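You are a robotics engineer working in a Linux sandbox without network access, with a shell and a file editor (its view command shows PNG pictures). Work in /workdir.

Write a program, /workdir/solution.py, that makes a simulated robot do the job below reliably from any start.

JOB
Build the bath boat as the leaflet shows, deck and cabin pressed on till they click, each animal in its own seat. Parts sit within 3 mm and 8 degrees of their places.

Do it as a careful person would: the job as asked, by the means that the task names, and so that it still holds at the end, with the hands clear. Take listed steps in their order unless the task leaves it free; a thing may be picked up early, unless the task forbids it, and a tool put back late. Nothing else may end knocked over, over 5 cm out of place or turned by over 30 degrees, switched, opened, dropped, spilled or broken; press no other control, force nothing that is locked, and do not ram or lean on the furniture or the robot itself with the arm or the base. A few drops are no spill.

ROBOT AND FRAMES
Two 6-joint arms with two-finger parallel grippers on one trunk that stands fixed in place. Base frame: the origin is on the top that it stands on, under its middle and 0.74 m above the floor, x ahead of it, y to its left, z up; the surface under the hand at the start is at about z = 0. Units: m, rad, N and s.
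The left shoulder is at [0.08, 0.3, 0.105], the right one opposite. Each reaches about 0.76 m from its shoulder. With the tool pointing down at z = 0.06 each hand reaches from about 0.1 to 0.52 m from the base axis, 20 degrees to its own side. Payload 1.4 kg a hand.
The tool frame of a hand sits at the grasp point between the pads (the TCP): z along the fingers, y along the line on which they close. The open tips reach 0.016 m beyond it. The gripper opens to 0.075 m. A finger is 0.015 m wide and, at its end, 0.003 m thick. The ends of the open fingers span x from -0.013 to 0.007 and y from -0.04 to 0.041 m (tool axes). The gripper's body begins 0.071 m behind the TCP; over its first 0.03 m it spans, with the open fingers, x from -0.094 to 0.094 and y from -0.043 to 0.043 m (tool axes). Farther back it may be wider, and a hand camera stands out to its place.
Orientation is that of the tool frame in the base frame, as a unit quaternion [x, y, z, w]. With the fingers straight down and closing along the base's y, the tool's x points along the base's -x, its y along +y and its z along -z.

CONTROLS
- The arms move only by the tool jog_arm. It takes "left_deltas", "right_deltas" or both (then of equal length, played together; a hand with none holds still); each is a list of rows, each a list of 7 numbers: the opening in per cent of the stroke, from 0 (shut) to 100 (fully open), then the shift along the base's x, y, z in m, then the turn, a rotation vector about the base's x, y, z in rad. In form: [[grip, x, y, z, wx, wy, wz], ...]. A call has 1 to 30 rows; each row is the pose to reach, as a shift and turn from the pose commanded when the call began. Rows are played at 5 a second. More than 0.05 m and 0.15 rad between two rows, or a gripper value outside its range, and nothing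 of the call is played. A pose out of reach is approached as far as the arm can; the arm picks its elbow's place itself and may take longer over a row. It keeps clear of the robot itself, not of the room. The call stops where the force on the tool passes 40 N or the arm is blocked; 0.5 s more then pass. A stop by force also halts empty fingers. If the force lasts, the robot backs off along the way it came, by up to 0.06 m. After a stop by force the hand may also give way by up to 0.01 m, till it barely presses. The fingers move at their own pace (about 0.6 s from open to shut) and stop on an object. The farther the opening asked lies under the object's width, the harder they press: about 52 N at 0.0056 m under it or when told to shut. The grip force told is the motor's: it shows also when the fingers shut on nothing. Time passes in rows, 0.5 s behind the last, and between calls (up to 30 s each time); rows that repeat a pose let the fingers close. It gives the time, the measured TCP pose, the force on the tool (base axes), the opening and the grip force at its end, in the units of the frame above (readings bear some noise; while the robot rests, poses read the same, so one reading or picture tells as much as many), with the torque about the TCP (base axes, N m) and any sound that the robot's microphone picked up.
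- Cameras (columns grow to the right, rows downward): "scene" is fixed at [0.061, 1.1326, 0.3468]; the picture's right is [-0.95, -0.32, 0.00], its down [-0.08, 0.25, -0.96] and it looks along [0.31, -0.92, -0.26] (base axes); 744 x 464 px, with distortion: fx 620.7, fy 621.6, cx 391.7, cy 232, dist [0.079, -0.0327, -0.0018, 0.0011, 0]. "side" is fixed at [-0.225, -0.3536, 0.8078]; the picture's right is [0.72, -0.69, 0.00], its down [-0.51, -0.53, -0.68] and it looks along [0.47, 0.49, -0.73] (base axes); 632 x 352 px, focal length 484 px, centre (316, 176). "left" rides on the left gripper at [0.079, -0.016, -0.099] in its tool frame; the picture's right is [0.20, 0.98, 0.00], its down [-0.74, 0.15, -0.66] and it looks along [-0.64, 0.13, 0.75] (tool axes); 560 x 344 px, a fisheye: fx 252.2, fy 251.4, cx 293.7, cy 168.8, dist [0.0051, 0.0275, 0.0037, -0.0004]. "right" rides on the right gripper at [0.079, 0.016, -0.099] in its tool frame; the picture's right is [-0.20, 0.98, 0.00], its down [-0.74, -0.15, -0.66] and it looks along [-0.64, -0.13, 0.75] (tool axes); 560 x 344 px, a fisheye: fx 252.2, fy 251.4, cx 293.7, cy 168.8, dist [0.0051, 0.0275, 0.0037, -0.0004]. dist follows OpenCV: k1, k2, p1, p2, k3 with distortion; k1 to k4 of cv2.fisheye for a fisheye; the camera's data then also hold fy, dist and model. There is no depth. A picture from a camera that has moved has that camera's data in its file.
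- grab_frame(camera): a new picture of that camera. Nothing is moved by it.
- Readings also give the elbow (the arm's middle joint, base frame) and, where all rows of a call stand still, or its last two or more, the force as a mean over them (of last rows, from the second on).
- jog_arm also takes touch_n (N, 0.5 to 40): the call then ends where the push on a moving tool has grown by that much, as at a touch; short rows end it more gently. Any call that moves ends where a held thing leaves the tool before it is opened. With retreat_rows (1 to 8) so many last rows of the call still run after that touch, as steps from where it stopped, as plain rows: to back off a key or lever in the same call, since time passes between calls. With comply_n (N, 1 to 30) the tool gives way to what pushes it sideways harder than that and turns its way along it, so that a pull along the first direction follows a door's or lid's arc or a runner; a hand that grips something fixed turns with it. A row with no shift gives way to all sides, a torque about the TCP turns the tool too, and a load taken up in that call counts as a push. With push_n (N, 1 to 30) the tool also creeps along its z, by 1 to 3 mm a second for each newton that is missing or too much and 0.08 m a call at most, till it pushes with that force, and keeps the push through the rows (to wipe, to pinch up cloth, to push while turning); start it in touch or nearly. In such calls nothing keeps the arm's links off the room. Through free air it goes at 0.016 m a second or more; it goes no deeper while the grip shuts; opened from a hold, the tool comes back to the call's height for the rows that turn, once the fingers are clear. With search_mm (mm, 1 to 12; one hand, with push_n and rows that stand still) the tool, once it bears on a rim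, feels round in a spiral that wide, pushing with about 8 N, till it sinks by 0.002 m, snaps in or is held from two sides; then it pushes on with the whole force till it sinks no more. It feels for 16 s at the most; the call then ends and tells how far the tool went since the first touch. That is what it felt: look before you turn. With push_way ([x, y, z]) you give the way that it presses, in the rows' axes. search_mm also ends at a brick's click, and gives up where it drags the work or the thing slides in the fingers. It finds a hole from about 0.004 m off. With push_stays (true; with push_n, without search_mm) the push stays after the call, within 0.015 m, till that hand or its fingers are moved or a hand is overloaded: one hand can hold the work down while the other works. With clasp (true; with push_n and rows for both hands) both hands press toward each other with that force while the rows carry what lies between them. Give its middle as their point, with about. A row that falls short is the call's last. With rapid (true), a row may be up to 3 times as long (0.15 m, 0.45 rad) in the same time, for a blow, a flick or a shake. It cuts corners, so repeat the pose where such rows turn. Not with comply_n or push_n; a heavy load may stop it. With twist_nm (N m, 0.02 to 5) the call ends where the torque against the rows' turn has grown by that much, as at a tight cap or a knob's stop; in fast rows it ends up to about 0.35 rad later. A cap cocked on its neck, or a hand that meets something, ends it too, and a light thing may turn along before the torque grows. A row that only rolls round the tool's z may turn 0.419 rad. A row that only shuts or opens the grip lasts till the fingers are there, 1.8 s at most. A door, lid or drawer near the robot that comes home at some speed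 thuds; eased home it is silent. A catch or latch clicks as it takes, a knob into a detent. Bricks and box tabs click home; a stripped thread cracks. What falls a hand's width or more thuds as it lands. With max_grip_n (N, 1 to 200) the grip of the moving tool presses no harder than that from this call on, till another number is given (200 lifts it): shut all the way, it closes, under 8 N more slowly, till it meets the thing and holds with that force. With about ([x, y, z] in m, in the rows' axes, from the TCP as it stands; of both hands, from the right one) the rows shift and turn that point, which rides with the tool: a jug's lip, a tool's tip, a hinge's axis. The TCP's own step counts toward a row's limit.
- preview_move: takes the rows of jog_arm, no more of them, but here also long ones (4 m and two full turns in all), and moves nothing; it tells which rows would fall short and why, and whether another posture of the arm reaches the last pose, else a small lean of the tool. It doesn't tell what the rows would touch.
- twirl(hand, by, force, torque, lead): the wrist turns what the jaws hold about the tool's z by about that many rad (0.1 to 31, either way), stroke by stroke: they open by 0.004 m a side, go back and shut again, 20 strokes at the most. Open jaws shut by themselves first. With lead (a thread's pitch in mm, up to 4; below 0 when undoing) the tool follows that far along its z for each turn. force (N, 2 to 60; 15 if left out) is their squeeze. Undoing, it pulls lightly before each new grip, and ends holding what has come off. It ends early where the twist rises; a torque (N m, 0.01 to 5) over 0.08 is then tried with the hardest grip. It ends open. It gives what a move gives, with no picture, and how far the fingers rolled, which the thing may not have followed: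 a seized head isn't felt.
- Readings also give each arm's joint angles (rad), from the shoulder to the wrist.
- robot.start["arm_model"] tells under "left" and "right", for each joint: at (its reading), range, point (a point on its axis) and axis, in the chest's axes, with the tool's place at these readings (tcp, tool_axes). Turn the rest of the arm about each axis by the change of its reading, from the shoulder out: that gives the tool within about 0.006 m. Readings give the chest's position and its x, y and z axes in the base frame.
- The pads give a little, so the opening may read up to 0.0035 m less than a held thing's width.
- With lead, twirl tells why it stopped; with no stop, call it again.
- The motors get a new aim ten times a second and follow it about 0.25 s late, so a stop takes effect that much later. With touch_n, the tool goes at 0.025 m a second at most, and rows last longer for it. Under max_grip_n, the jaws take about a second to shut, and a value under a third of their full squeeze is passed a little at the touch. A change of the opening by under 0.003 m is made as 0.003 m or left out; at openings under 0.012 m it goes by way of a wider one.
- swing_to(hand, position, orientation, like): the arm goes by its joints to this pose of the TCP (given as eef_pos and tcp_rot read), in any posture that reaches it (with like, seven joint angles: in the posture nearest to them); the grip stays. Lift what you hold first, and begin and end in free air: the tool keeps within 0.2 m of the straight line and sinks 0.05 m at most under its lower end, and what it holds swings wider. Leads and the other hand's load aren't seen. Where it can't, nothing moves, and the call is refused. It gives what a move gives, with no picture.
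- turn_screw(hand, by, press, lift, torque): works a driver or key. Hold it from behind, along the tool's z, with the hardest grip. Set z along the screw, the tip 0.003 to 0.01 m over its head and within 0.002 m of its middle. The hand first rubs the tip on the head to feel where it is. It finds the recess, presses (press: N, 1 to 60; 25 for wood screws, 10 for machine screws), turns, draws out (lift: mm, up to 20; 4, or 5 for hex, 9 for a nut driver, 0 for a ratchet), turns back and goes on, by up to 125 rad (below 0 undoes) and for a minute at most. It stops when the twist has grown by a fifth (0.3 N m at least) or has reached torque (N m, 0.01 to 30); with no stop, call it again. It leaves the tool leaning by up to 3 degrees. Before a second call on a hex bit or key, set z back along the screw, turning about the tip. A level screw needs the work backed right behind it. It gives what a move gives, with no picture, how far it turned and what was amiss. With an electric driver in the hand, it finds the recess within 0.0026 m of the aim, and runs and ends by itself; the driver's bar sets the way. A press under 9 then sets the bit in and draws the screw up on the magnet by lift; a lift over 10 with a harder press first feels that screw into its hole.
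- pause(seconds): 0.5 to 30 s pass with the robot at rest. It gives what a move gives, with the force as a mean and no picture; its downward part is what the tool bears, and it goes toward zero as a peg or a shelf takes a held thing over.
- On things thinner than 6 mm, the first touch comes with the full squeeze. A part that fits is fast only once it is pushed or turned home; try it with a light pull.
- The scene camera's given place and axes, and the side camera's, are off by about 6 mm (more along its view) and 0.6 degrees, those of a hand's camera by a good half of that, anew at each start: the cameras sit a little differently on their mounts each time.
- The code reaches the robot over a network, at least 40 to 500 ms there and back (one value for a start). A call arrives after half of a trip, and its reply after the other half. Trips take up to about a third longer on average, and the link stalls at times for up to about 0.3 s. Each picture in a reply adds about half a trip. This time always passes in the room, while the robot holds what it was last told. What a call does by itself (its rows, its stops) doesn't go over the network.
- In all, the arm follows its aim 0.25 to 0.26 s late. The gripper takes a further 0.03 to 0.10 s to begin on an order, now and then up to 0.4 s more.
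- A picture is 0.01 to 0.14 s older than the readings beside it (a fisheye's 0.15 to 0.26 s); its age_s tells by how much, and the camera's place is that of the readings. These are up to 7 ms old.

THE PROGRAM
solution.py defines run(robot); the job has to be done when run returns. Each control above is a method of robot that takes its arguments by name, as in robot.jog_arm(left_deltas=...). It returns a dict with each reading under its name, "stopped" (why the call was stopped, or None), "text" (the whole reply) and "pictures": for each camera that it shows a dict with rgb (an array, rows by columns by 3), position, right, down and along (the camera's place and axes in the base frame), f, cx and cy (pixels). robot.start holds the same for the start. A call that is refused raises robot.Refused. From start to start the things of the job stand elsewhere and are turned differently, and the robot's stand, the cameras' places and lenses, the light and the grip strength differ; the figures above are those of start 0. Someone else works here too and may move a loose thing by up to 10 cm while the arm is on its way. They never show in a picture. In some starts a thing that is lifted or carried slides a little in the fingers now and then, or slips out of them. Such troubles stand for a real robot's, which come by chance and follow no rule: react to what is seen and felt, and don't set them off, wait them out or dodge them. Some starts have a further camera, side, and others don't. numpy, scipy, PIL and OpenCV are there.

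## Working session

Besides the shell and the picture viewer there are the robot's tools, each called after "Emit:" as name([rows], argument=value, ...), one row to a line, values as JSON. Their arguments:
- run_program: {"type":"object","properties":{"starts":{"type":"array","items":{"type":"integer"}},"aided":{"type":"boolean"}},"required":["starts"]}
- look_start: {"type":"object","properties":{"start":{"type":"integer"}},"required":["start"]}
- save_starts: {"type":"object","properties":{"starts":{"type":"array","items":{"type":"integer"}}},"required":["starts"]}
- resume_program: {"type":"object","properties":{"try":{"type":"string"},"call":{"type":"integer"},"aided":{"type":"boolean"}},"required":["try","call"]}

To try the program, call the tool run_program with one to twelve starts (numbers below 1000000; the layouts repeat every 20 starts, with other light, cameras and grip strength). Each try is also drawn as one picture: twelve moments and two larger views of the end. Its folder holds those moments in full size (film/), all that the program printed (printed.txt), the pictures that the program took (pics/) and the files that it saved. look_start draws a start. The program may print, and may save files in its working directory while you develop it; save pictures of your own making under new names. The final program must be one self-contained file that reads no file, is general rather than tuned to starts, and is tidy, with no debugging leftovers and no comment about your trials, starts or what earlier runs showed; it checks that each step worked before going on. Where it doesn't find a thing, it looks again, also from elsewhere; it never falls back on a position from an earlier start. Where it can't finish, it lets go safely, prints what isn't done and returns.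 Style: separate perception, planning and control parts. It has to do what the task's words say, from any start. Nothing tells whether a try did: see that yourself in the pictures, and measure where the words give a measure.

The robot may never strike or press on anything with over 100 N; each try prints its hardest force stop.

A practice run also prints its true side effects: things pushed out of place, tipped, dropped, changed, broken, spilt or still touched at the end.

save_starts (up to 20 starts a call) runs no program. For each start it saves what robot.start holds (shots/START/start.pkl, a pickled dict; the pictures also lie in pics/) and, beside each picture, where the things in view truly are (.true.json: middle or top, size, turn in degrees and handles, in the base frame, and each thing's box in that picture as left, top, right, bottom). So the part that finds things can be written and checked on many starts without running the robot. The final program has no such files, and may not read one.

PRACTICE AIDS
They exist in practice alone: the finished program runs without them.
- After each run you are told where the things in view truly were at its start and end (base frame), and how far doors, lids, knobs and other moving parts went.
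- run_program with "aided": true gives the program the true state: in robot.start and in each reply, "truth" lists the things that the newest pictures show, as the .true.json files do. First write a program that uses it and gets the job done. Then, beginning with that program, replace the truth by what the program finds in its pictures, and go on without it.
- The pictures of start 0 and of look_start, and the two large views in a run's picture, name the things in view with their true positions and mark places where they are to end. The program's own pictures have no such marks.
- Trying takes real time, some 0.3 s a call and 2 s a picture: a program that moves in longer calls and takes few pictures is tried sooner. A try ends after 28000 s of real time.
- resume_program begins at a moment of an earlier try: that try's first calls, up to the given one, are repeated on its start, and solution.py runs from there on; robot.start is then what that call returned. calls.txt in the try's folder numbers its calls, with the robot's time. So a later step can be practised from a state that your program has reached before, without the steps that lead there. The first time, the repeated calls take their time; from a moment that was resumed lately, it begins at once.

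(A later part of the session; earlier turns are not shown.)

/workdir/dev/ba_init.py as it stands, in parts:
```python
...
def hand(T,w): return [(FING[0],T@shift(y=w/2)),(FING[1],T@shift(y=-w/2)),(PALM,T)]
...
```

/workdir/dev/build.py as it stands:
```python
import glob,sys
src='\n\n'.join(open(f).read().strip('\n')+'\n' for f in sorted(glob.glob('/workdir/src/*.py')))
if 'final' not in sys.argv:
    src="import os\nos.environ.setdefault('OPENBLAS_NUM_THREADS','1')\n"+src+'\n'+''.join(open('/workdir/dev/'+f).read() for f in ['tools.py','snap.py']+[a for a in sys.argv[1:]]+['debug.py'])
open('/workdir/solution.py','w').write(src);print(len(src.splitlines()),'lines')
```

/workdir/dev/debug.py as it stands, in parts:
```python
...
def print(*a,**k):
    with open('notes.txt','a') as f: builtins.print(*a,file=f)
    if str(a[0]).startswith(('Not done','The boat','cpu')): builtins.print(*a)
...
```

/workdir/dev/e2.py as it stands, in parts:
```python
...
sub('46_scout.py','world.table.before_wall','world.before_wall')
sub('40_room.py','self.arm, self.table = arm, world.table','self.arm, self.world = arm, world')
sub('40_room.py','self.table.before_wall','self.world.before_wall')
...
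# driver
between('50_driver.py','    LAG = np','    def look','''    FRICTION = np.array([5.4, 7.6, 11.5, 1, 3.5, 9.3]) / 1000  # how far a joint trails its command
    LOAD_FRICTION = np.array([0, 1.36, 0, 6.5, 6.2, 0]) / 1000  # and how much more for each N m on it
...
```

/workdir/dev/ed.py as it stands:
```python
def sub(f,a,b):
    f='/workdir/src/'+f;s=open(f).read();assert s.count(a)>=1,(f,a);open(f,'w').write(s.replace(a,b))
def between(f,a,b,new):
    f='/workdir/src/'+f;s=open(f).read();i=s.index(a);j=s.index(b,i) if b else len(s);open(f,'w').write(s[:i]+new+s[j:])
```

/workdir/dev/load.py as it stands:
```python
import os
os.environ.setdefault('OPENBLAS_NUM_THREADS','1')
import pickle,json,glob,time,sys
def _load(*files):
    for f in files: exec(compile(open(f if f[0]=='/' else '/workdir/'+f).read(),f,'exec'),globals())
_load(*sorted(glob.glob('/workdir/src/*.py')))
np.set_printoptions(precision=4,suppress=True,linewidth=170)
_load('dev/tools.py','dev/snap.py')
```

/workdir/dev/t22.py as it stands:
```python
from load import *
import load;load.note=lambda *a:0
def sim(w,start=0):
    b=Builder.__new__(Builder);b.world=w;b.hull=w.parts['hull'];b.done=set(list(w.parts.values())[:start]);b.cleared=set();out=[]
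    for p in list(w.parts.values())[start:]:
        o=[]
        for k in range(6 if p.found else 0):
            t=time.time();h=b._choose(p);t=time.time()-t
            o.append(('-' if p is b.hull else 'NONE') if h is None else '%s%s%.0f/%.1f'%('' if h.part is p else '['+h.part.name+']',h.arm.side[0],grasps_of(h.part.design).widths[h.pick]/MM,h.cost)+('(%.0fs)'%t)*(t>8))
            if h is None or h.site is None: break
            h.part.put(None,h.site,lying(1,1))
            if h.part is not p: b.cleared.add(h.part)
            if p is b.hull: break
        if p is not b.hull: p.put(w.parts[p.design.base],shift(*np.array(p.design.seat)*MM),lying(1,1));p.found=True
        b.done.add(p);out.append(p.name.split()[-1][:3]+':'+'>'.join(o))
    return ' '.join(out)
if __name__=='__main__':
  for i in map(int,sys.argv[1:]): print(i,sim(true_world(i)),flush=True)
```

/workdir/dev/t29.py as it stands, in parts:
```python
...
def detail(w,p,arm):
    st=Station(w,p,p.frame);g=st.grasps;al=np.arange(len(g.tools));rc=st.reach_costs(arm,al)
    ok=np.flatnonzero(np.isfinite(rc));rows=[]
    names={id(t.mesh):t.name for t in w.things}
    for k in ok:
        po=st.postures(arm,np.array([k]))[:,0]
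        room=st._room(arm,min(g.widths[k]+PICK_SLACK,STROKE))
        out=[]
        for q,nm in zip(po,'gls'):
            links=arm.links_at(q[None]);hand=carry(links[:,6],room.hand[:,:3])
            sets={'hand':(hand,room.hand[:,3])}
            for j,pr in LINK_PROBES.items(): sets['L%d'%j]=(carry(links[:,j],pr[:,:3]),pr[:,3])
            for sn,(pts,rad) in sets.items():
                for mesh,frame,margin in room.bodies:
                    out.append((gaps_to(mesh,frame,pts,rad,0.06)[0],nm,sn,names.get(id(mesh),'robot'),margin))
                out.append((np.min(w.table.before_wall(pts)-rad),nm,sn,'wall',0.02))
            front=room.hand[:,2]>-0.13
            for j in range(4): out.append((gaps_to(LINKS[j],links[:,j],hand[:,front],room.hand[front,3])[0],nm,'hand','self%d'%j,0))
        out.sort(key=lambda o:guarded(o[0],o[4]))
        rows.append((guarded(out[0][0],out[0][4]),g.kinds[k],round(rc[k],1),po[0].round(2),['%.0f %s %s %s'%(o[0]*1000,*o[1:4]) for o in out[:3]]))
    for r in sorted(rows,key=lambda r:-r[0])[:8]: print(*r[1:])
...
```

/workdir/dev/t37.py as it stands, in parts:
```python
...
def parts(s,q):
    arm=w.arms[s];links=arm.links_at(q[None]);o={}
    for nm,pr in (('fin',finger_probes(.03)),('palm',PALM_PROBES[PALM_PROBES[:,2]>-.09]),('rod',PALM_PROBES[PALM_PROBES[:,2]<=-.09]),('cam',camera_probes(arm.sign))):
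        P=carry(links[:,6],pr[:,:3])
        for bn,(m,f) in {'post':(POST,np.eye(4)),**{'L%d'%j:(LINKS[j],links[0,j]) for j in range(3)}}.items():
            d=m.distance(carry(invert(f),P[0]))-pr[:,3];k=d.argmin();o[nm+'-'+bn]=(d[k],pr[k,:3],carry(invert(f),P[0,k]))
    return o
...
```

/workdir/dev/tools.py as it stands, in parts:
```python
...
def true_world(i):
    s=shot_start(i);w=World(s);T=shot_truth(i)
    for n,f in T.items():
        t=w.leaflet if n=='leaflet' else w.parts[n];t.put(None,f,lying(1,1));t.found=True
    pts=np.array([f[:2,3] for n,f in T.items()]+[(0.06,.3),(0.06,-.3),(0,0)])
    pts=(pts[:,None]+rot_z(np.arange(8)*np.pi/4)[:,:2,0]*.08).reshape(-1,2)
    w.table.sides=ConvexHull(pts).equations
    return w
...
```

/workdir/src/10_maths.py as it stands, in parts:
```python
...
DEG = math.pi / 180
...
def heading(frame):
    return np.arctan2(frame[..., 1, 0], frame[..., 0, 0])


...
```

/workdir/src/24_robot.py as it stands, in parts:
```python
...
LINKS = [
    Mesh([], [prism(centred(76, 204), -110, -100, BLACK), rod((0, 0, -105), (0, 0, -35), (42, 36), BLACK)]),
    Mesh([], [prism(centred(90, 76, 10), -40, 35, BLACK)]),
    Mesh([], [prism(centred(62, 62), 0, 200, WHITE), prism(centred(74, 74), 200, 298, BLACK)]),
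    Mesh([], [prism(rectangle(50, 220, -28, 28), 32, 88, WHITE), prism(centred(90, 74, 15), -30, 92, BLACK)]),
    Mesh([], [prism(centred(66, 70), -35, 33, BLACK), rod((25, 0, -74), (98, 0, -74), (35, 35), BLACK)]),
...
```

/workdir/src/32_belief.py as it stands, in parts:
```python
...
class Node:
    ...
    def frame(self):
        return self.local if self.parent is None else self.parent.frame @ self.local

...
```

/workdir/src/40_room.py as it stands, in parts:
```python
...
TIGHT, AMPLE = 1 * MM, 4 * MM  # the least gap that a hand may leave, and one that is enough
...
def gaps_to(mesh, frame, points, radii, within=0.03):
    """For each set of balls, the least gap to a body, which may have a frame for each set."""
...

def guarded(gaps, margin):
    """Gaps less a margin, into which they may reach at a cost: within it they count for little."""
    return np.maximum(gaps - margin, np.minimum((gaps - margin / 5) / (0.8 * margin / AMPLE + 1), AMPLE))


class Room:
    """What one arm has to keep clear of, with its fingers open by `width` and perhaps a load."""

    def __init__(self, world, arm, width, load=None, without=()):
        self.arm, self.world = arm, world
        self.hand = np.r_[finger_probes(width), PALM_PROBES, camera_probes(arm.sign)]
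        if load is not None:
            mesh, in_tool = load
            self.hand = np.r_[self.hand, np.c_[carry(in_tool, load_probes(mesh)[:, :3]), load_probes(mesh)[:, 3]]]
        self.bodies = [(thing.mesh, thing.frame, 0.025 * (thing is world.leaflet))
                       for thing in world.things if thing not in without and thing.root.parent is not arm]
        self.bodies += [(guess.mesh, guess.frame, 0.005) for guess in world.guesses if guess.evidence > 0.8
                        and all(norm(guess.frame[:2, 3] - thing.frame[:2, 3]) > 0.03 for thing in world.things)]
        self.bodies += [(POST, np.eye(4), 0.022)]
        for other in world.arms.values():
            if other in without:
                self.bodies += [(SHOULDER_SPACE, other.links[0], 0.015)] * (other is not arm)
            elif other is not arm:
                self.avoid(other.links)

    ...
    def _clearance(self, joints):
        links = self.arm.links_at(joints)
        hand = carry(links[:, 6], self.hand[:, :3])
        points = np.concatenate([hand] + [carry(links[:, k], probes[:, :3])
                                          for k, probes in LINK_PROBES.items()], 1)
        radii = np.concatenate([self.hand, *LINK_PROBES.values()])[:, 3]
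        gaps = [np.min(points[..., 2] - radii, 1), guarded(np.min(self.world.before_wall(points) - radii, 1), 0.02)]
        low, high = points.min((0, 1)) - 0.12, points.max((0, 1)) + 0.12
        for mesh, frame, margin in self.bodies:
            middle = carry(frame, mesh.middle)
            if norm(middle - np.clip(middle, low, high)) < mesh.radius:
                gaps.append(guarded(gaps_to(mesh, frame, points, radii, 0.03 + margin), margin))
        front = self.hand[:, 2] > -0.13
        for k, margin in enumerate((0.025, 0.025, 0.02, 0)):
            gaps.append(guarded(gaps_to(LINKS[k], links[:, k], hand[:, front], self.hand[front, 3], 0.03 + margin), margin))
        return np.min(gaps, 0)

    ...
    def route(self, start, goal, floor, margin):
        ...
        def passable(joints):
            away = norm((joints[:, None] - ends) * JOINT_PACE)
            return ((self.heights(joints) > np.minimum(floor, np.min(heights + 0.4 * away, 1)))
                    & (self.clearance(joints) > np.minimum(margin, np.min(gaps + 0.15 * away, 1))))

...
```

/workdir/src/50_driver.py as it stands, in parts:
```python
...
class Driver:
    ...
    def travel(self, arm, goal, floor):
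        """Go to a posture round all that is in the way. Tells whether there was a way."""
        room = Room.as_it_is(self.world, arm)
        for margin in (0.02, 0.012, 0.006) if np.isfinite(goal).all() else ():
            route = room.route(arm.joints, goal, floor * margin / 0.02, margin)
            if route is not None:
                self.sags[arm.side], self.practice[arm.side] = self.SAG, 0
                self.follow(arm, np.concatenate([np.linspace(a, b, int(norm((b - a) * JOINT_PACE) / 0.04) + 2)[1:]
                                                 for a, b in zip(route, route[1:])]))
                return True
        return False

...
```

```bash
cd /workdir/dev; sed -i 's/w.table.before_wall/w.before_wall/' t29.py; cat > t40.py <<'E'
from t29 import *
w=true_world(17);p=w.parts['ballast'];print(p.frame[:2,3],heading(p.frame)/DEG,w.leaflet.frame[:2,3],heading(w.leaflet.frame)/DEG)
for a in w.arms.values(): detail(w,p,a);print()
E
python3 t40.py
```

```text
[ 0.105 -0.195] -145.0 [ 0.612 -0.106] -45.0
[  0 -45   1  90] 1.0 [ 1.31  0.67  1.39  0.7   0.83 -1.09] ['-3 l hand robot', '-2 g hand robot', '13 s hand robot']
[  0 -50   1  90] 1.2 [ 1.28  0.65  1.45  0.62  0.74 -1.08] ['-4 l hand robot', '-4 g hand robot', '9 g hand giraffe']
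[  0 -45   3  90] 1.0 [ 1.31  0.67  1.39  0.69  0.83 -1.08] ['-4 l hand robot', '-4 g hand robot', '13 s hand robot']
[  0 -50   3  90] 1.2 [ 1.29  0.66  1.45  0.61  0.75 -1.08] ['-6 l hand robot', '-5 g hand robot', '9 g hand giraffe']
[  0 -40   3  90] 0.8 [ 1.34  0.69  1.32  0.77  0.92 -1.08] ['-7 g hand robot', '-7 l hand robot', '-1 l L4 robot']
[  0 -40   1  90] 0.8 [ 1.34  0.69  1.31  0.78  0.92 -1.09] ['-7 l hand robot', '-6 g hand robot', '-1 s hand robot']
[  1 -50   1   0] 1.0 [1.63 0.43 1.86 0.04 2.06 0.49] ['-7 l L4 robot', '-7 g L4 robot', '-8 s hand robot']
[  1 -50   3   0] 1.0 [1.63 0.44 1.86 0.04 2.06 0.48] ['-8 l L4 robot', '-8 g L4 robot', '-9 s hand robot']

[ 0  0  3 90] 0.0 [ 1.05 -0.44  2.56  0.97  1.56  0.44] ['2 g hand self1', '4 l hand self1', '5 g hand giraffe']
[ 0  0  1 90] 0.0 [ 1.05 -0.44  2.55  0.98  1.56  0.44] ['2 g hand self1', '4 l hand self1', '6 g hand giraffe']
[ 1 20  1  0] 0.2 [ 1.68 -0.11  2.43  1.07  1.72 -0.48] ['-9 g L4 robot', '-9 s L4 robot', '-5 l L4 robot']
[ 1 20  3  0] 0.2 [ 1.68 -0.11  2.44  1.06  1.72 -0.48] ['-10 g L4 robot', '-9 s L4 robot', '-6 l L4 robot']
[ 1 10  1  0] 0.1 [ 1.6  -0.3   2.5   1.03  1.65 -0.58] ['-3 g hand self1', '3 l hand self1', '27 g L4 robot']
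[ 1 10  3  0] 0.1 [ 1.6  -0.3   2.51  1.02  1.65 -0.58] ['-4 g hand self1', '1 l hand self1', '6 g hand self0']
[  0 -10   3  90] 0.2 [ 1.17 -0.65  2.63  0.96  1.65  0.55] ['-4 s hand self1', '-3 g hand self1', '-3 l hand self1']
[  0 -10   1  90] 0.2 [ 1.17 -0.65  2.62  0.97  1.65  0.55] ['-4 s hand self1', '-3 g hand self1', '-3 l hand self1']
```

```bash
cd /workdir/dev; cat > e4.py <<'E'
from ed import *
between('40_room.py','def guarded','\n\nclass Room','''def guarded(gaps, margin, least=None):
    """Gaps less a margin, into which they may reach down to `least`: within it they count for little."""
    least = margin / 5 if least is None else least
    return np.maximum(gaps - margin, np.minimum((gaps - least) / ((margin - least) / AMPLE + 1), AMPLE))
''')
between('40_room.py','        for k, margin in enumerate((0.025','        return np.min(gaps, 0)','''        own = [gaps_to(LINKS[k], links[:, k], hand[:, front], self.hand[front, 3], 0.055) for k in range(4)]
        gaps += [guarded(np.min(own[:3], 0), 0.022, -0.012), own[3]]
''')
sub('40_room.py','np.min(gaps + 0.15 * away, 1)','np.min(gaps + 7.5 * margin * away, 1)')
sub('50_driver.py','(0.02, 0.012, 0.006) if','(0.02, 0.012, 0.006, 0.003) if')
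sub('40_room.py','np.eye(4), 0.022)]','np.eye(4), 0.02)]')
E
PYTHONPATH=. python3 e4.py; python3 build.py; (python3 t22.py 0 1 2 3 4 5 6 7 8 9 > t22a.out 2>&1 &  python3 t22.py 10 11 12 13 14 15 16 17 18 19 > t22b.out 2>&1; wait); cat t22a.out t22b.out | grep -n "NONE\|\[\|>[^ ]*>\|/[6-9]\.\|/1[0-9]\.\|rror"
```

```text
3198 lines
10:9 hul:r50/1.0 bal:l17/5.0 whe:r12/5.8>l42/0.7 dec:r31/6.4>r52/0.5 hoo:r52/0.3 cab:r48/0.3 roo:l10/4.6 fun:r18/0.1 fun:r18/0.5 mas:l18/2.7>r7/0.7 lif:r32/1.7 lio:l24/3.6 gir:r24/2.4 fox:r24/2.5
```

Emit:
run_program(starts=[40,41,42,43,44,48,49,50,51,52,53,54], aided=true)

```text
start 40: the program ran to its end; ended at 966 s after 458 calls; force stops 0; side effects: none; picture: runs/020_start40/film.png
truly, at the start (base frame, m): boat hull middle [0.333, 0.373, 0.02], turned 91.0 degrees; ballast weight middle [0.497, 0.14, 0.008], turned 137.0 degrees; paddle wheel middle [0.303, 0.645, 0.022], turned -134.0 degrees; wheel hood middle [0.299, -0.211, 0.008], turned 70.0 degrees; cabin roof middle [0.13, 0.501, 0.012], turned -113.0 degrees; boat funnel middle [0.415, 0.322, 0.017], turned -146.0 degrees; boat funnel middle [0.244, 0.216, 0.017], turned 137.0 degrees; flag mast middle [0.14, 0.248, 0.034], turned 21.0 degrees; toy lifebuoy middle [0.445, 0.228, 0.005], turned 14.0 degrees; toy lion middle [0.367, 0.022, 0.026], turned 24.0 degrees; toy giraffe middle [0.371, 0.17, 0.035], turned -10.0 degrees; toy fox middle [0.434, -0.014, 0.027], turned 153.0 degrees; boat deck middle [0.476, 0.501, 0.013], turned -92.0 degrees; boat cabin middle [0.462, -0.08, 0.017], turned 89.0 degrees; boat leaflet middle [0.66, 0.348, 0.133], turned -90.0 degrees
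truly, at the end (base frame, m): boat hull middle [0.224, 0.03, 0.02], turned 61.0 degrees; ballast weight middle [0.229, 0.039, 0.012], turned 61.0 degrees; paddle wheel middle [0.172, -0.064, 0.03], turned 61.0 degrees; wheel hood middle [0.171, -0.064, 0.053], turned -119.0 degrees; cabin roof middle [0.204, -0.004, 0.085], turned 61.0 degrees; boat funnel middle [0.193, -0.023, 0.102], turned 146.0 degrees; boat funnel middle [0.215, 0.015, 0.102], turned 85.0 degrees; flag mast middle [0.2, -0.011, 0.119], turned 60.0 degrees; toy lifebuoy middle [0.275, 0.123, 0.05], turned -14.0 degrees; toy lion middle [0.255, 0.085, 0.071], turned 61.0 degrees; toy giraffe middle [0.216, 0.062, 0.08], turned 62.0 degrees; toy fox middle [0.255, 0.041, 0.072], turned 60.0 degrees; boat deck middle [0.224, 0.03, 0.048], turned 61.0 degrees; boat cabin middle [0.205, -0.004, 0.062], turned 61.0 degrees
The boat is built.
cpu 214.389871517 calls 458

start 41: the program did not end by itself; ended at 0 s after 0 calls; force stops 0; side effects: none; picture: runs/020_start41/film.png
truly, at the start (base frame, m): boat hull middle [0.331, -0.112, 0.02], turned -45.0 degrees; ballast weight middle [0.529, -0.089, 0.008], turned -106.0 degrees; paddle wheel middle [0.109, -0.049, 0.022], turned -33.0 degrees; wheel hood middle [0.506, -0.292, 0.008], turned 61.0 degrees; cabin roof middle [0.124, -0.171, 0.012], turned 108.0 degrees; boat funnel middle [0.701, -0.123, 0.017], turned -94.0 degrees; boat funnel middle [0.536, -0.205, 0.017], turned 84.0 degrees; flag mast middle [0.243, -0.144, 0.034], turned -120.0 degrees; toy lifebuoy middle [0.194, -0.229, 0.005], turned 129.0 degrees; toy lion middle [0.613, -0.288, 0.026], turned -46.0 degrees; toy giraffe middle [0.428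, -0.094, 0.035], turned 112.0 degrees; toy fox middle [0.299, -0.282, 0.027], turned -2.0 degrees; boat deck middle [0.278, 0.119, 0.013], turned -44.0 degrees; boat cabin middle [0.484, -0.434, 0.017], turned -104.0 degrees; boat leaflet middle [0.559, 0.094, 0.133], turned -46.0 degrees
truly, at the end (base frame, m): boat hull middle [0.331, -0.112, 0.02], turned -45.0 degrees; ballast weight middle [0.529, -0.089, 0.008], turned -106.0 degrees; paddle wheel middle [0.109, -0.049, 0.022], turned -33.0 degrees; wheel hood middle [0.506, -0.292, 0.008], turned 61.0 degrees; cabin roof middle [0.124, -0.171, 0.012], turned 108.0 degrees; boat funnel middle [0.701, -0.123, 0.017], turned -94.0 degrees; boat funnel middle [0.536, -0.205, 0.017], turned 84.0 degrees; flag mast middle [0.243, -0.144, 0.034], turned -120.0 degrees; toy lifebuoy middle [0.194, -0.229, 0.005], turned 129.0 degrees; toy lion middle [0.613, -0.288, 0.026], turned -46.0 degrees; toy giraffe middle [0.428, -0.094, 0.035], turned 112.0 degrees; toy fox middle [0.299, -0.282, 0.027], turned -2.0 degrees; boat deck middle [0.278, 0.119, 0.013], turned -44.0 degrees; boat cabin middle [0.484, -0.434, 0.017], turned -104.0 degrees; boat leaflet middle [0.559, 0.094, 0.133], turned -46.0 degrees

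start 42: the program did not end by itself; ended at 0 s after 0 calls; force stops 0; side effects: none; picture: runs/020_start42/film.png
truly, at the start (base frame, m): boat hull middle [0.404, 0.106, 0.02], turned -137.0 degrees; ballast weight middle [0.405, -0.226, 0.008], turned 57.0 degrees; paddle wheel middle [0.553, 0.272, 0.022], turned -70.0 degrees; wheel hood middle [0.167, -0.088, 0.008], turned -40.0 degrees; cabin roof middle [0.336, 0.412, 0.012], turned 22.0 degrees; boat funnel middle [0.263, 0.24, 0.017], turned -4.0 degrees; boat funnel middle [0.33, -0.263, 0.017], turned -159.0 degrees; flag mast middle [0.344, 0.196, 0.034], turned -164.0 degrees; toy lifebuoy middle [0.383, 0.34, 0.005], turned 139.0 degrees; toy lion middle [0.166, 0.098, 0.026], turned -119.0 degrees; toy giraffe middle [0.207, -0.004, 0.035], turned 135.0 degrees; toy fox middle [0.186, 0.155, 0.027], turned 176.0 degrees; boat deck middle [0.627, 0.15, 0.013], turned -134.0 degrees; boat cabin middle [0.438, -0.062, 0.017], turned 83.0 degrees; boat leaflet middle [0.658, -0.079, 0.133], turned -133.0 degrees
truly, at the end (base frame, m): boat hull middle [0.404, 0.106, 0.02], turned -137.0 degrees; ballast weight middle [0.405, -0.226, 0.008], turned 57.0 degrees; paddle wheel middle [0.553, 0.272, 0.022], turned -70.0 degrees; wheel hood middle [0.167, -0.088, 0.008], turned -40.0 degrees; cabin roof middle [0.336, 0.412, 0.012], turned 22.0 degrees; boat funnel middle [0.263, 0.24, 0.017], turned -4.0 degrees; boat funnel middle [0.33, -0.263, 0.017], turned -159.0 degrees; flag mast middle [0.344, 0.196, 0.034], turned -164.0 degrees; toy lifebuoy middle [0.383, 0.34, 0.005], turned 139.0 degrees; toy lion middle [0.166, 0.098, 0.026], turned -119.0 degrees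; toy giraffe middle [0.207, -0.004, 0.035], turned 135.0 degrees; toy fox middle [0.186, 0.155, 0.027], turned 176.0 degrees; boat deck middle [0.627, 0.15, 0.013], turned -134.0 degrees; boat cabin middle [0.438, -0.062, 0.017], turned 83.0 degrees; boat leaflet middle [0.658, -0.079, 0.133], turned -133.0 degrees

start 43: the program ran to its end; ended at 1186 s after 527 calls; force stops 0; side effects: none; picture: runs/020_start43/film.png
truly, at the start (base frame, m): boat hull middle [0.394, 0.159, 0.02], turned -135.0 degrees; ballast weight middle [0.337, -0.009, 0.008], turned 22.0 degrees; paddle wheel middle [0.412, 0.343, 0.022], turned 143.0 degrees; wheel hood middle [0.216, -0.045, 0.008], turned 22.0 degrees; cabin roof middle [0.303, 0.27, 0.012], turned 108.0 degrees; boat funnel middle [0.464, 0.008, 0.017], turned -88.0 degrees; boat funnel middle [0.421, 0.031, 0.017], turned 15.0 degrees; flag mast middle [0.217, 0.111, 0.034], turned -112.0 degrees; toy lifebuoy middle [0.589, 0.392, 0.005], turned -26.0 degrees; toy lion middle [0.029, -0.161, 0.026], turned -112.0 degrees; toy giraffe middle [0.288, -0.158, 0.035], turned -113.0 degrees; toy fox middle [0.23, 0.232, 0.027], turned -176.0 degrees; boat deck middle [0.613, 0.209, 0.013], turned -135.0 degrees; boat cabin middle [0.125, 0.1, 0.017], turned 1.0 degrees; boat leaflet middle [0.601, -0.033, 0.133], turned -135.0 degrees
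truly, at the end (base frame, m): boat hull middle [0.396, 0.156, 0.02], turned -135.0 degrees; ballast weight middle [0.389, 0.148, 0.012], turned 45.0 degrees; paddle wheel middle [0.471, 0.233, 0.03], turned -135.0 degrees; wheel hood middle [0.47, 0.232, 0.053], turned 45.0 degrees; cabin roof middle [0.423, 0.184, 0.085], turned -135.0 degrees; boat funnel middle [0.407, 0.168, 0.102], turned -81.0 degrees; boat funnel middle [0.438, 0.199, 0.102], turned 36.0 degrees; flag mast middle [0.428, 0.19, 0.119], turned -134.0 degrees; toy lifebuoy middle [0.321, 0.08, 0.05], turned 30.0 degrees; toy lion middle [0.029, -0.161, 0.026], turned -112.0 degrees; toy giraffe middle [0.288, -0.158, 0.035], turned -113.0 degrees; toy fox middle [0.23, 0.232, 0.027], turned -176.0 degrees; boat deck middle [0.396, 0.156, 0.048], turned -135.0 degrees; boat cabin middle [0.423, 0.183, 0.062], turned 45.0 degrees
Not done: lion, giraffe, fox
cpu 302.705368313 calls 527

start 44: the program ran to its end; ended at 1142 s after 517 calls; force stops 0; side effects: none; picture: runs/020_start44/film.png
truly, at the start (base frame, m): boat hull middle [0.377, 0.138, 0.02], turned -131.0 degrees; ballast weight middle [0.254, 0.252, 0.008], turned -139.0 degrees; paddle wheel middle [0.537, 0.391, 0.022], turned -84.0 degrees; wheel hood middle [0.204, 0.028, 0.008], turned 59.0 degrees; cabin roof middle [0.344, 0.403, 0.012], turned 134.0 degrees; boat funnel middle [0.263, 0.189, 0.017], turned 62.0 degrees; boat funnel middle [0.105, -0.124, 0.017], turned 48.0 degrees; flag mast middle [0.447, 0.308, 0.034], turned -141.0 degrees; toy lifebuoy middle [0.37, 0.322, 0.005], turned 106.0 degrees; toy lion middle [0.311, -0.195, 0.026], turned -113.0 degrees; toy giraffe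 middle [0.087, 0.108, 0.035], turned 62.0 degrees; toy fox middle [0.257, -0.132, 0.027], turned -19.0 degrees; boat deck middle [0.613, 0.209, 0.013], turned -135.0 degrees; boat cabin middle [0.29, -0.062, 0.017], turned -153.0 degrees; boat leaflet middle [0.612, -0.02, 0.133], turned -135.0 degrees
truly, at the end (base frame, m): boat hull middle [0.34, 0.149, 0.02], turned 91.0 degrees; ballast weight middle [0.34, 0.16, 0.012], turned 91.0 degrees; paddle wheel middle [0.343, 0.042, 0.03], turned -89.0 degrees; wheel hood middle [0.344, 0.042, 0.053], turned 92.0 degrees; cabin roof middle [0.341, 0.111, 0.085], turned 92.0 degrees; boat funnel middle [0.341, 0.089, 0.102], turned 51.0 degrees; boat funnel middle [0.34, 0.133, 0.102], turned 113.0 degrees; flag mast middle [0.341, 0.103, 0.119], turned 91.0 degrees; toy lifebuoy middle [0.338, 0.255, 0.05], turned 92.0 degrees; toy lion middle [0.338, 0.212, 0.071], turned 92.0 degrees; toy giraffe middle [0.318, 0.172, 0.08], turned 92.0 degrees; toy fox middle [0.361, 0.174, 0.072], turned 91.0 degrees; boat deck middle [0.34, 0.148, 0.048], turned 91.0 degrees; boat cabin middle [0.341, 0.11, 0.062], turned 92.0 degrees
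The boat is built.
cpu 249.745923004 calls 517

start 48: the program ran to its end; ended at 1820 s after 663 calls; force stops 0; side effects: none; picture: runs/020_start48/film.png
truly, at the start (base frame, m): boat hull middle [0.373, 0.135, 0.02], turned -135.0 degrees; ballast weight middle [0.277, -0.081, 0.008], turned -34.0 degrees; paddle wheel middle [0.303, 0.392, 0.022], turned -130.0 degrees; wheel hood middle [0.207, 0.147, 0.008], turned 43.0 degrees; cabin roof middle [0.739, 0.322, 0.012], turned -93.0 degrees; boat funnel middle [0.201, 0.281, 0.017], turned 58.0 degrees; boat funnel middle [0.235, -0.175, 0.017], turned -70.0 degrees; flag mast middle [0.291, 0.208, 0.034], turned 174.0 degrees; toy lifebuoy middle [0.237, -0.004, 0.005], turned 135.0 degrees; toy lion middle [0.058, -0.076, 0.026], turned 105.0 degrees; toy giraffe middle [0.186, 0.058, 0.035], turned -28.0 degrees; toy fox middle [0.172, -0.019, 0.027], turned -146.0 degrees; boat deck middle [0.456, 0.453, 0.013], turned 134.0 degrees; boat cabin middle [0.059, 0.09, 0.017], turned 119.0 degrees; boat leaflet middle [0.595, -0.021, 0.133], turned -142.0 degrees
truly, at the end (base frame, m): boat hull middle [0.416, 0.048, 0.02], turned -157.0 degrees; ballast weight middle [0.406, 0.044, 0.012], turned 23.0 degrees; paddle wheel middle [0.514, 0.091, 0.03], turned -157.0 degrees; wheel hood middle [0.515, 0.091, 0.053], turned 23.0 degrees; cabin roof middle [0.451, 0.063, 0.085], turned -157.0 degrees; boat funnel middle [0.43, 0.054, 0.102], turned 108.0 degrees; boat funnel middle [0.471, 0.072, 0.102], turned -64.0 degrees; flag mast middle [0.458, 0.066, 0.119], turned -157.0 degrees; toy lifebuoy middle [0.318, 0.006, 0.05], turned 173.0 degrees; toy lion middle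 [0.058, -0.076, 0.026], turned 105.0 degrees; toy giraffe middle [0.186, 0.058, 0.035], turned -28.0 degrees; toy fox middle [0.172, -0.019, 0.027], turned -146.0 degrees; boat deck middle [0.416, 0.049, 0.048], turned -157.0 degrees; boat cabin middle [0.451, 0.064, 0.062], turned -157.0 degrees
Not done: lifebuoy, lion, giraffe, fox
cpu 795.046429876 calls 663

start 49: the program ran to its end; ended at 1554 s after 587 calls; force stops 0; side effects: none; picture: runs/020_start49/film.png
truly, at the start (base frame, m): boat hull middle [0.49, -0.066, 0.02], turned -180.0 degrees; ballast weight middle [0.143, -0.241, 0.008], turned -133.0 degrees; paddle wheel middle [0.695, -0.039, 0.022], turned 100.0 degrees; wheel hood middle [0.26, -0.183, 0.008], turned -90.0 degrees; cabin roof middle [0.729, 0.129, 0.012], turned -20.0 degrees; boat funnel middle [0.424, -0.194, 0.017], turned 170.0 degrees; boat funnel middle [0.346, -0.207, 0.017], turned 43.0 degrees; flag mast middle [0.43, 0.085, 0.034], turned 118.0 degrees; toy lifebuoy middle [0.525, 0.023, 0.005], turned 24.0 degrees; toy lion middle [0.375, 0.132, 0.026], turned 147.0 degrees; toy giraffe middle [0.006, -0.136, 0.035], turned 111.0 degrees; toy fox middle [0.217, 0.1, 0.027], turned 58.0 degrees; boat deck middle [0.682, -0.19, 0.013], turned 179.0 degrees; boat cabin middle [0.263, -0.018, 0.017], turned -158.0 degrees; boat leaflet middle [0.453, -0.363, 0.133], turned -179.0 degrees
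truly, at the end (base frame, m): boat hull middle [0.324, 0.069, 0.02], turned -60.0 degrees; ballast weight middle [0.329, 0.06, 0.012], turned -60.0 degrees; paddle wheel middle [0.27, 0.163, 0.03], turned 120.0 degrees; wheel hood middle [0.27, 0.162, 0.053], turned -60.0 degrees; cabin roof middle [0.304, 0.102, 0.085], turned -60.0 degrees; boat funnel middle [0.315, 0.083, 0.102], turned -143.0 degrees; boat funnel middle [0.293, 0.121, 0.102], turned 92.0 degrees; flag mast middle [0.3, 0.109, 0.119], turned -61.0 degrees; toy lifebuoy middle [0.376, -0.023, 0.05], turned 15.0 degrees; toy lion middle [0.355, 0.013, 0.071], turned -62.0 degrees; toy giraffe middle [0.354, 0.059, 0.08], turned -60.0 degrees; toy fox middle [0.318, 0.037, 0.072], turned -59.0 degrees; boat deck middle [0.323, 0.069, 0.048], turned -60.0 degrees; boat cabin middle [0.305, 0.102, 0.062], turned 120.0 degrees; boat leaflet middle [0.453, -0.363, 0.133], turned -179.0 degrees
The boat is built.
cpu 303.064164506 calls 587

start 50: the program ran to its end; ended at 1874 s after 701 calls; force stops 0; side effects: none; picture: runs/020_start50/film.png
truly, at the start (base frame, m): boat hull middle [0.293, -0.279, 0.02], turned -3.0 degrees; ballast weight middle [0.31, -0.722, 0.008], turned -179.0 degrees; paddle wheel middle [0.359, -0.16, 0.022], turned 138.0 degrees; wheel hood middle [0.499, -0.576, 0.008], turned 101.0 degrees; cabin roof middle [0.245, 0.178, 0.012], turned -173.0 degrees; boat funnel middle [0.224, -0.509, 0.017], turned 41.0 degrees; boat funnel middle [0.352, -0.578, 0.017], turned -11.0 degrees; flag mast middle [0.474, -0.646, 0.034], turned -174.0 degrees; toy lifebuoy middle [0.389, -0.375, 0.005], turned 121.0 degrees; toy lion middle [0.239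, -0.64, 0.026], turned -33.0 degrees; toy giraffe middle [0.375, -0.688, 0.035], turned 125.0 degrees; toy fox middle [0.234, -0.461, 0.027], turned -38.0 degrees; boat deck middle [0.369, 0.042, 0.013], turned -9.0 degrees; boat cabin middle [0.395, -0.515, 0.017], turned -100.0 degrees
truly, at the end (base frame, m): boat hull middle [0.189, -0.083, 0.02], turned -59.0 degrees; ballast weight middle [0.194, -0.092, 0.012], turned -59.0 degrees; paddle wheel middle [0.134, 0.009, 0.03], turned -60.0 degrees; wheel hood middle [0.134, 0.01, 0.053], turned 121.0 degrees; cabin roof middle [0.169, -0.05, 0.085], turned 121.0 degrees; boat funnel middle [0.157, -0.031, 0.102], turned 154.0 degrees; boat funnel middle [0.18, -0.069, 0.102], turned 92.0 degrees; flag mast middle [0.165, -0.043, 0.119], turned -64.0 degrees; toy lifebuoy middle [0.243, -0.175, 0.05], turned 166.0 degrees; toy lion middle [0.239, -0.64, 0.026], turned -33.0 degrees; toy giraffe middle [0.375, -0.688, 0.035], turned 125.0 degrees; toy fox middle [0.234, -0.461, 0.027], turned -38.0 degrees; boat deck middle [0.189, -0.083, 0.048], turned -59.0 degrees; boat cabin middle [0.169, -0.05, 0.062], turned 121.0 degrees
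Not done: lifebuoy, lion, giraffe, fox
cpu 472.247568116 calls 701

start 51: the program ran to its end; ended at 1273 s after 588 calls; force stops 0; side effects: none; picture: runs/020_start51/film.png
truly, at the start (base frame, m): boat hull middle [0.358, 0.367, 0.02], turned -47.0 degrees; ballast weight middle [0.174, -0.111, 0.008], turned -130.0 degrees; paddle wheel middle [0.639, 0.414, 0.022], turned 57.0 degrees; wheel hood middle [0.153, -0.225, 0.008], turned -142.0 degrees; cabin roof middle [0.514, 0.485, 0.012], turned -46.0 degrees; boat funnel middle [0.371, -0.174, 0.017], turned -35.0 degrees; boat funnel middle [0.379, 0.171, 0.017], turned 106.0 degrees; flag mast middle [0.442, -0.281, 0.034], turned 117.0 degrees; toy lifebuoy middle [0.222, 0.274, 0.005], turned 116.0 degrees; toy lion middle [0.228, -0.07, 0.026], turned 39.0 degrees; toy giraffe middle [0.025, -0.172, 0.035], turned 131.0 degrees; toy fox middle [0.316, -0.113, 0.027], turned -162.0 degrees; boat deck middle [0.534, 0.164, 0.013], turned -139.0 degrees; boat cabin middle [0.323, 0.114, 0.017], turned 170.0 degrees; boat leaflet middle [0.605, -0.027, 0.133], turned -135.0 degrees
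truly, at the end (base frame, m): boat hull middle [0.392, 0.373, 0.02], turned -15.0 degrees; ballast weight middle [0.401, 0.37, 0.012], turned -15.0 degrees; paddle wheel middle [0.289, 0.402, 0.03], turned -15.0 degrees; wheel hood middle [0.288, 0.4, 0.053], turned -15.0 degrees; cabin roof middle [0.354, 0.383, 0.085], turned -15.0 degrees; boat funnel middle [0.376, 0.377, 0.102], turned -7.0 degrees; boat funnel middle [0.333, 0.389, 0.102], turned 149.0 degrees; flag mast middle [0.347, 0.385, 0.119], turned -15.0 degrees; toy lifebuoy middle [0.495, 0.346, 0.05], turned 90.0 degrees; toy lion middle [0.453, 0.357, 0.071], turned -13.0 degrees; toy giraffe middle [0.025, -0.172, 0.035], turned 131.0 degrees; toy fox middle [0.316, -0.113, 0.027], turned -162.0 degrees; boat deck middle [0.391, 0.374, 0.048], turned -15.0 degrees; boat cabin middle [0.354, 0.383, 0.062], turned 165.0 degrees
Not done: giraffe, fox
cpu 309.272816811 calls 588

start 52: the program did not end by itself; ended at 0 s after 0 calls; force stops 0; side effects: none; picture: runs/020_start52/film.png
truly, at the start (base frame, m): boat hull middle [0.436, 0.134, 0.02], turned -139.0 degrees; ballast weight middle [0.268, 0.007, 0.008], turned -16.0 degrees; paddle wheel middle [0.445, 0.423, 0.022], turned -164.0 degrees; wheel hood middle [0.268, -0.169, 0.008], turned -57.0 degrees; cabin roof middle [0.589, 0.525, 0.012], turned 151.0 degrees; boat funnel middle [0.196, 0.082, 0.017], turned -178.0 degrees; boat funnel middle [0.307, 0.121, 0.017], turned 164.0 degrees; flag mast middle [0.269, 0.234, 0.034], turned -125.0 degrees; toy lifebuoy middle [0.4, 0.294, 0.005], turned 132.0 degrees; toy lion middle [0.326, -0.314, 0.026], turned -170.0 degrees; toy giraffe middle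 [0.344, 0.25, 0.035], turned 27.0 degrees; toy fox middle [0.104, 0.18, 0.027], turned -81.0 degrees; boat deck middle [0.616, 0.15, 0.013], turned -135.0 degrees; boat cabin middle [0.417, -0.054, 0.017], turned -17.0 degrees; boat leaflet middle [0.571, -0.163, 0.133], turned -136.0 degrees
truly, at the end (base frame, m): boat hull middle [0.436, 0.134, 0.02], turned -139.0 degrees; ballast weight middle [0.268, 0.007, 0.008], turned -16.0 degrees; paddle wheel middle [0.445, 0.423, 0.022], turned -164.0 degrees; wheel hood middle [0.268, -0.169, 0.008], turned -57.0 degrees; cabin roof middle [0.589, 0.525, 0.012], turned 151.0 degrees; boat funnel middle [0.196, 0.082, 0.017], turned -178.0 degrees; boat funnel middle [0.307, 0.121, 0.017], turned 164.0 degrees; flag mast middle [0.269, 0.234, 0.034], turned -125.0 degrees; toy lifebuoy middle [0.4, 0.294, 0.005], turned 132.0 degrees; toy lion middle [0.326, -0.314, 0.026], turned -170.0 degrees; toy giraffe middle [0.344, 0.25, 0.035], turned 27.0 degrees; toy fox middle [0.104, 0.18, 0.027], turned -81.0 degrees; boat deck middle [0.616, 0.15, 0.013], turned -135.0 degrees; boat cabin middle [0.417, -0.054, 0.017], turned -17.0 degrees; boat leaflet middle [0.571, -0.163, 0.133], turned -136.0 degrees

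start 53: the program did not end by itself; ended at 44 s after 7 calls; force stops 0; side effects: none; picture: runs/020_start53/film.png
truly, at the start (base frame, m): boat hull middle [0.366, 0.29, 0.02], turned -90.0 degrees; ballast weight middle [0.283, 0.324, 0.008], turned -125.0 degrees; paddle wheel middle [0.316, 0.517, 0.022], turned -106.0 degrees; wheel hood middle [0.276, -0.201, 0.008], turned -27.0 degrees; cabin roof middle [0.292, 0.636, 0.012], turned 140.0 degrees; boat funnel middle [0.447, 0.079, 0.017], turned -169.0 degrees; boat funnel middle [0.428, 0.124, 0.017], turned 81.0 degrees; flag mast middle [0.464, 0.195, 0.034], turned -58.0 degrees; toy lifebuoy middle [0.22, 0.401, 0.005], turned -35.0 degrees; toy lion middle [0.498, -0.014, 0.026], turned 169.0 degrees; toy giraffe middle [0.202, 0.058, 0.035], turned 45.0 degrees; toy fox middle [0.302, 0.124, 0.027], turned 39.0 degrees; boat deck middle [0.477, 0.473, 0.013], turned -89.0 degrees; boat cabin middle [0.331, 0.052, 0.017], turned 99.0 degrees; boat leaflet middle [0.664, 0.271, 0.133], turned -88.0 degrees
truly, at the end (base frame, m): boat hull middle [0.366, 0.29, 0.02], turned -90.0 degrees; ballast weight middle [0.283, 0.324, 0.008], turned -125.0 degrees; paddle wheel middle [0.316, 0.517, 0.022], turned -106.0 degrees; wheel hood middle [0.276, -0.201, 0.008], turned -27.0 degrees; cabin roof middle [0.292, 0.636, 0.012], turned 140.0 degrees; boat funnel middle [0.447, 0.079, 0.017], turned -169.0 degrees; boat funnel middle [0.428, 0.124, 0.017], turned 81.0 degrees; flag mast middle [0.464, 0.195, 0.034], turned -58.0 degrees; toy lifebuoy middle [0.22, 0.401, 0.005], turned -35.0 degrees; toy lion middle [0.498, -0.014, 0.026], turned 169.0 degrees; toy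 giraffe middle [0.202, 0.058, 0.035], turned 45.0 degrees; toy fox middle [0.302, 0.124, 0.027], turned 39.0 degrees; boat deck middle [0.477, 0.473, 0.013], turned -89.0 degrees; boat cabin middle [0.331, 0.052, 0.017], turned 99.0 degrees

start 54: the program did not end by itself; ended at 0 s after 0 calls; force stops 0; side effects: none; picture: runs/020_start54/film.png
truly, at the start (base frame, m): boat hull middle [0.324, 0.267, 0.02], turned -81.0 degrees; ballast weight middle [0.447, 0.206, 0.008], turned 38.0 degrees; paddle wheel middle [0.276, 0.71, 0.022], turned -63.0 degrees; wheel hood middle [0.314, -0.056, 0.008], turned -119.0 degrees; cabin roof middle [0.168, 0.532, 0.012], turned 4.0 degrees; boat funnel middle [0.215, 0.174, 0.017], turned 62.0 degrees; boat funnel middle [0.604, 0.014, 0.017], turned -3.0 degrees; flag mast middle [0.207, -0.122, 0.034], turned 22.0 degrees; toy lifebuoy middle [0.284, 0.078, 0.005], turned -27.0 degrees; toy lion middle [0.434, 0.314, 0.026], turned -104.0 degrees; toy giraffe middle [0.46, 0.033, 0.035], turned -162.0 degrees; toy fox middle [0.406, 0.074, 0.027], turned -26.0 degrees; boat deck middle [0.372, 0.535, 0.013], turned -24.0 degrees; boat cabin middle [0.496, -0.1, 0.017], turned -77.0 degrees; boat leaflet middle [0.654, 0.26, 0.133], turned -94.0 degrees
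truly, at the end (base frame, m): boat hull middle [0.324, 0.267, 0.02], turned -81.0 degrees; ballast weight middle [0.447, 0.206, 0.008], turned 38.0 degrees; paddle wheel middle [0.276, 0.71, 0.022], turned -63.0 degrees; wheel hood middle [0.314, -0.056, 0.008], turned -119.0 degrees; cabin roof middle [0.168, 0.532, 0.012], turned 4.0 degrees; boat funnel middle [0.215, 0.174, 0.017], turned 62.0 degrees; boat funnel middle [0.604, 0.014, 0.017], turned -3.0 degrees; flag mast middle [0.207, -0.122, 0.034], turned 22.0 degrees; toy lifebuoy middle [0.284, 0.078, 0.005], turned -27.0 degrees; toy lion middle [0.434, 0.314, 0.026], turned -104.0 degrees; toy giraffe middle [0.46, 0.033, 0.035], turned -162.0 degrees; toy fox middle [0.406, 0.074, 0.027], turned -26.0 degrees; boat deck middle [0.372, 0.535, 0.013], turned -24.0 degrees; boat cabin middle [0.496, -0.1, 0.017], turned -77.0 degrees; boat leaflet middle [0.654, 0.26, 0.133], turned -94.0 degrees
```

```bash
cd /workdir/runs; for s in 41 42 52 53 54; do echo "== $s"; ls 020_start$s; tail -5 020_start$s/printed.txt; tail -3 020_start$s/notes.txt 2>/dev/null; done; free -m; cat /sys/fs/cgroup/memory.events /sys/fs/cgroup/memory.max /sys/fs/cgroup/memory.peak 2>/dev/null; df -h /workdir | tail -1; du -sh /workdir/runs
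```

```text
== 41
film
film.png
notes.txt
pics
printed.txt
snap
solution.py
    #0 s t0 2.4s fits:lea4
    #0 r t0 1.9s fits:hoo5,gir4 NEW giraffe,hood
    #0 l t0 3.2s fits:gir5,lea6,fun6 NEW aft funnel
== 42
film
film.png
notes.txt
pics
printed.txt
snap
solution.py
    #0 s t0 2.8s fits:
    #0 r t0 3.1s fits:lea5,cab5,bal5,fun6 NEW ballast,cabin,aft funnel
    #0 l t0 1.9s fits:cab8,lea5,hul4,roo5,whe5,lif7 NEW lifebuoy,wheel,hull,roof
== 52
film
film.png
notes.txt
pics
printed.txt
snap
solution.py
    #0 s t0 2.6s fits:lea5
    #0 r t0 1.9s fits:hoo4,cab5,dec4,lio5 NEW lion,deck,cabin,hood
    #0 l t0 2.0s fits:dec3,cab7,lea5,hul3,whe4,gir4,lif6 NEW giraffe,lifebuoy,wheel,hull
== 53
calls.txt
film
film.png
notes.txt
pics
printed.txt
snap
solution.py
    #2 l t26 2.2s fits:dec5,hul5,whe4,gir5 NEW giraffe
    #4 r t32 3.5s fits:hul4,lio5,gir6,fun6,fun6,mas7,cab4,hoo6,fox4 NEW cabin,fox,hood
    #7 l t44 1.2s fits:hul5,mas5,lea5,roo5,lif6,bal6 NEW ballast,lifebuoy,roof
== 54
film
film.png
notes.txt
pics
printed.txt
snap
solution.py
    #0 s t0 3.2s fits:lea4
    #0 r t0 2.0s fits:lea3,cab6,fun6 NEW aft funnel,cabin
    #0 l t0 2.2s fits:cab6,lea6,hul4,dec4,lio6,fox4,gir5,bal5 NEW giraffe,fox,ballast,hull,deck,lion
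               total        used        free      shared  buff/cache   available
Mem:            3984         370        3080          13         765        3614
Swap:              0           0           0
/dev/vda        252G  5.0G   77G   7% /
3.2G	/workdir/runs
```

```bash
cd /workdir/runs; for s in 40 43 44 48 49 50 51; do echo "== $s"; grep -n "^At the\|^The .* has left\|Traceback\|Error" 020_start$s/notes.txt | cut -c1-120 | awk -F: '{k=$2":"$3; c[k]++; if(c[k]==1){o[++n]=k;f[k]=$1}} END{for(i=1;i<=n;i++) print "  L"f[o[i]], c[o[i]]"x", o[i]}'; done
```

```text
== 40
== 43
  L22 1x At the ballast: the ballast lies otherwise than planned for.
  L85 1x At the deck: a pose is out of reach.
  L351 1x At the lifebuoy: the lifebuoy doesn't sit right.
  L385 13x At the lion: the right arm fell short.
  L425 6x At the lion: the left arm finds no way.
== 44
== 48
  L178 1x At the roof: the roof isn't seen where it was.
  L225 1x At the aft funnel: the left arm finds no way.
  L338 1x At the lifebuoy: the lifebuoy doesn't sit right.
  L400 2x At the lifebuoy: the lifebuoy isn't to be seen.
== 49
  L432 1x At the giraffe: the right arm fell short.
== 50
  L380 1x At the lifebuoy: the lifebuoy doesn't sit right.
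  L443 2x At the lifebuoy: the lifebuoy isn't to be seen.
== 51
  L281 1x At the mast: the mast isn't seen where it was.
  L388 15x At the giraffe: the right arm fell short.
  L447 4x At the giraffe: the left arm finds no way.
  L484 1x At the giraffe: the left arm fell short.
```

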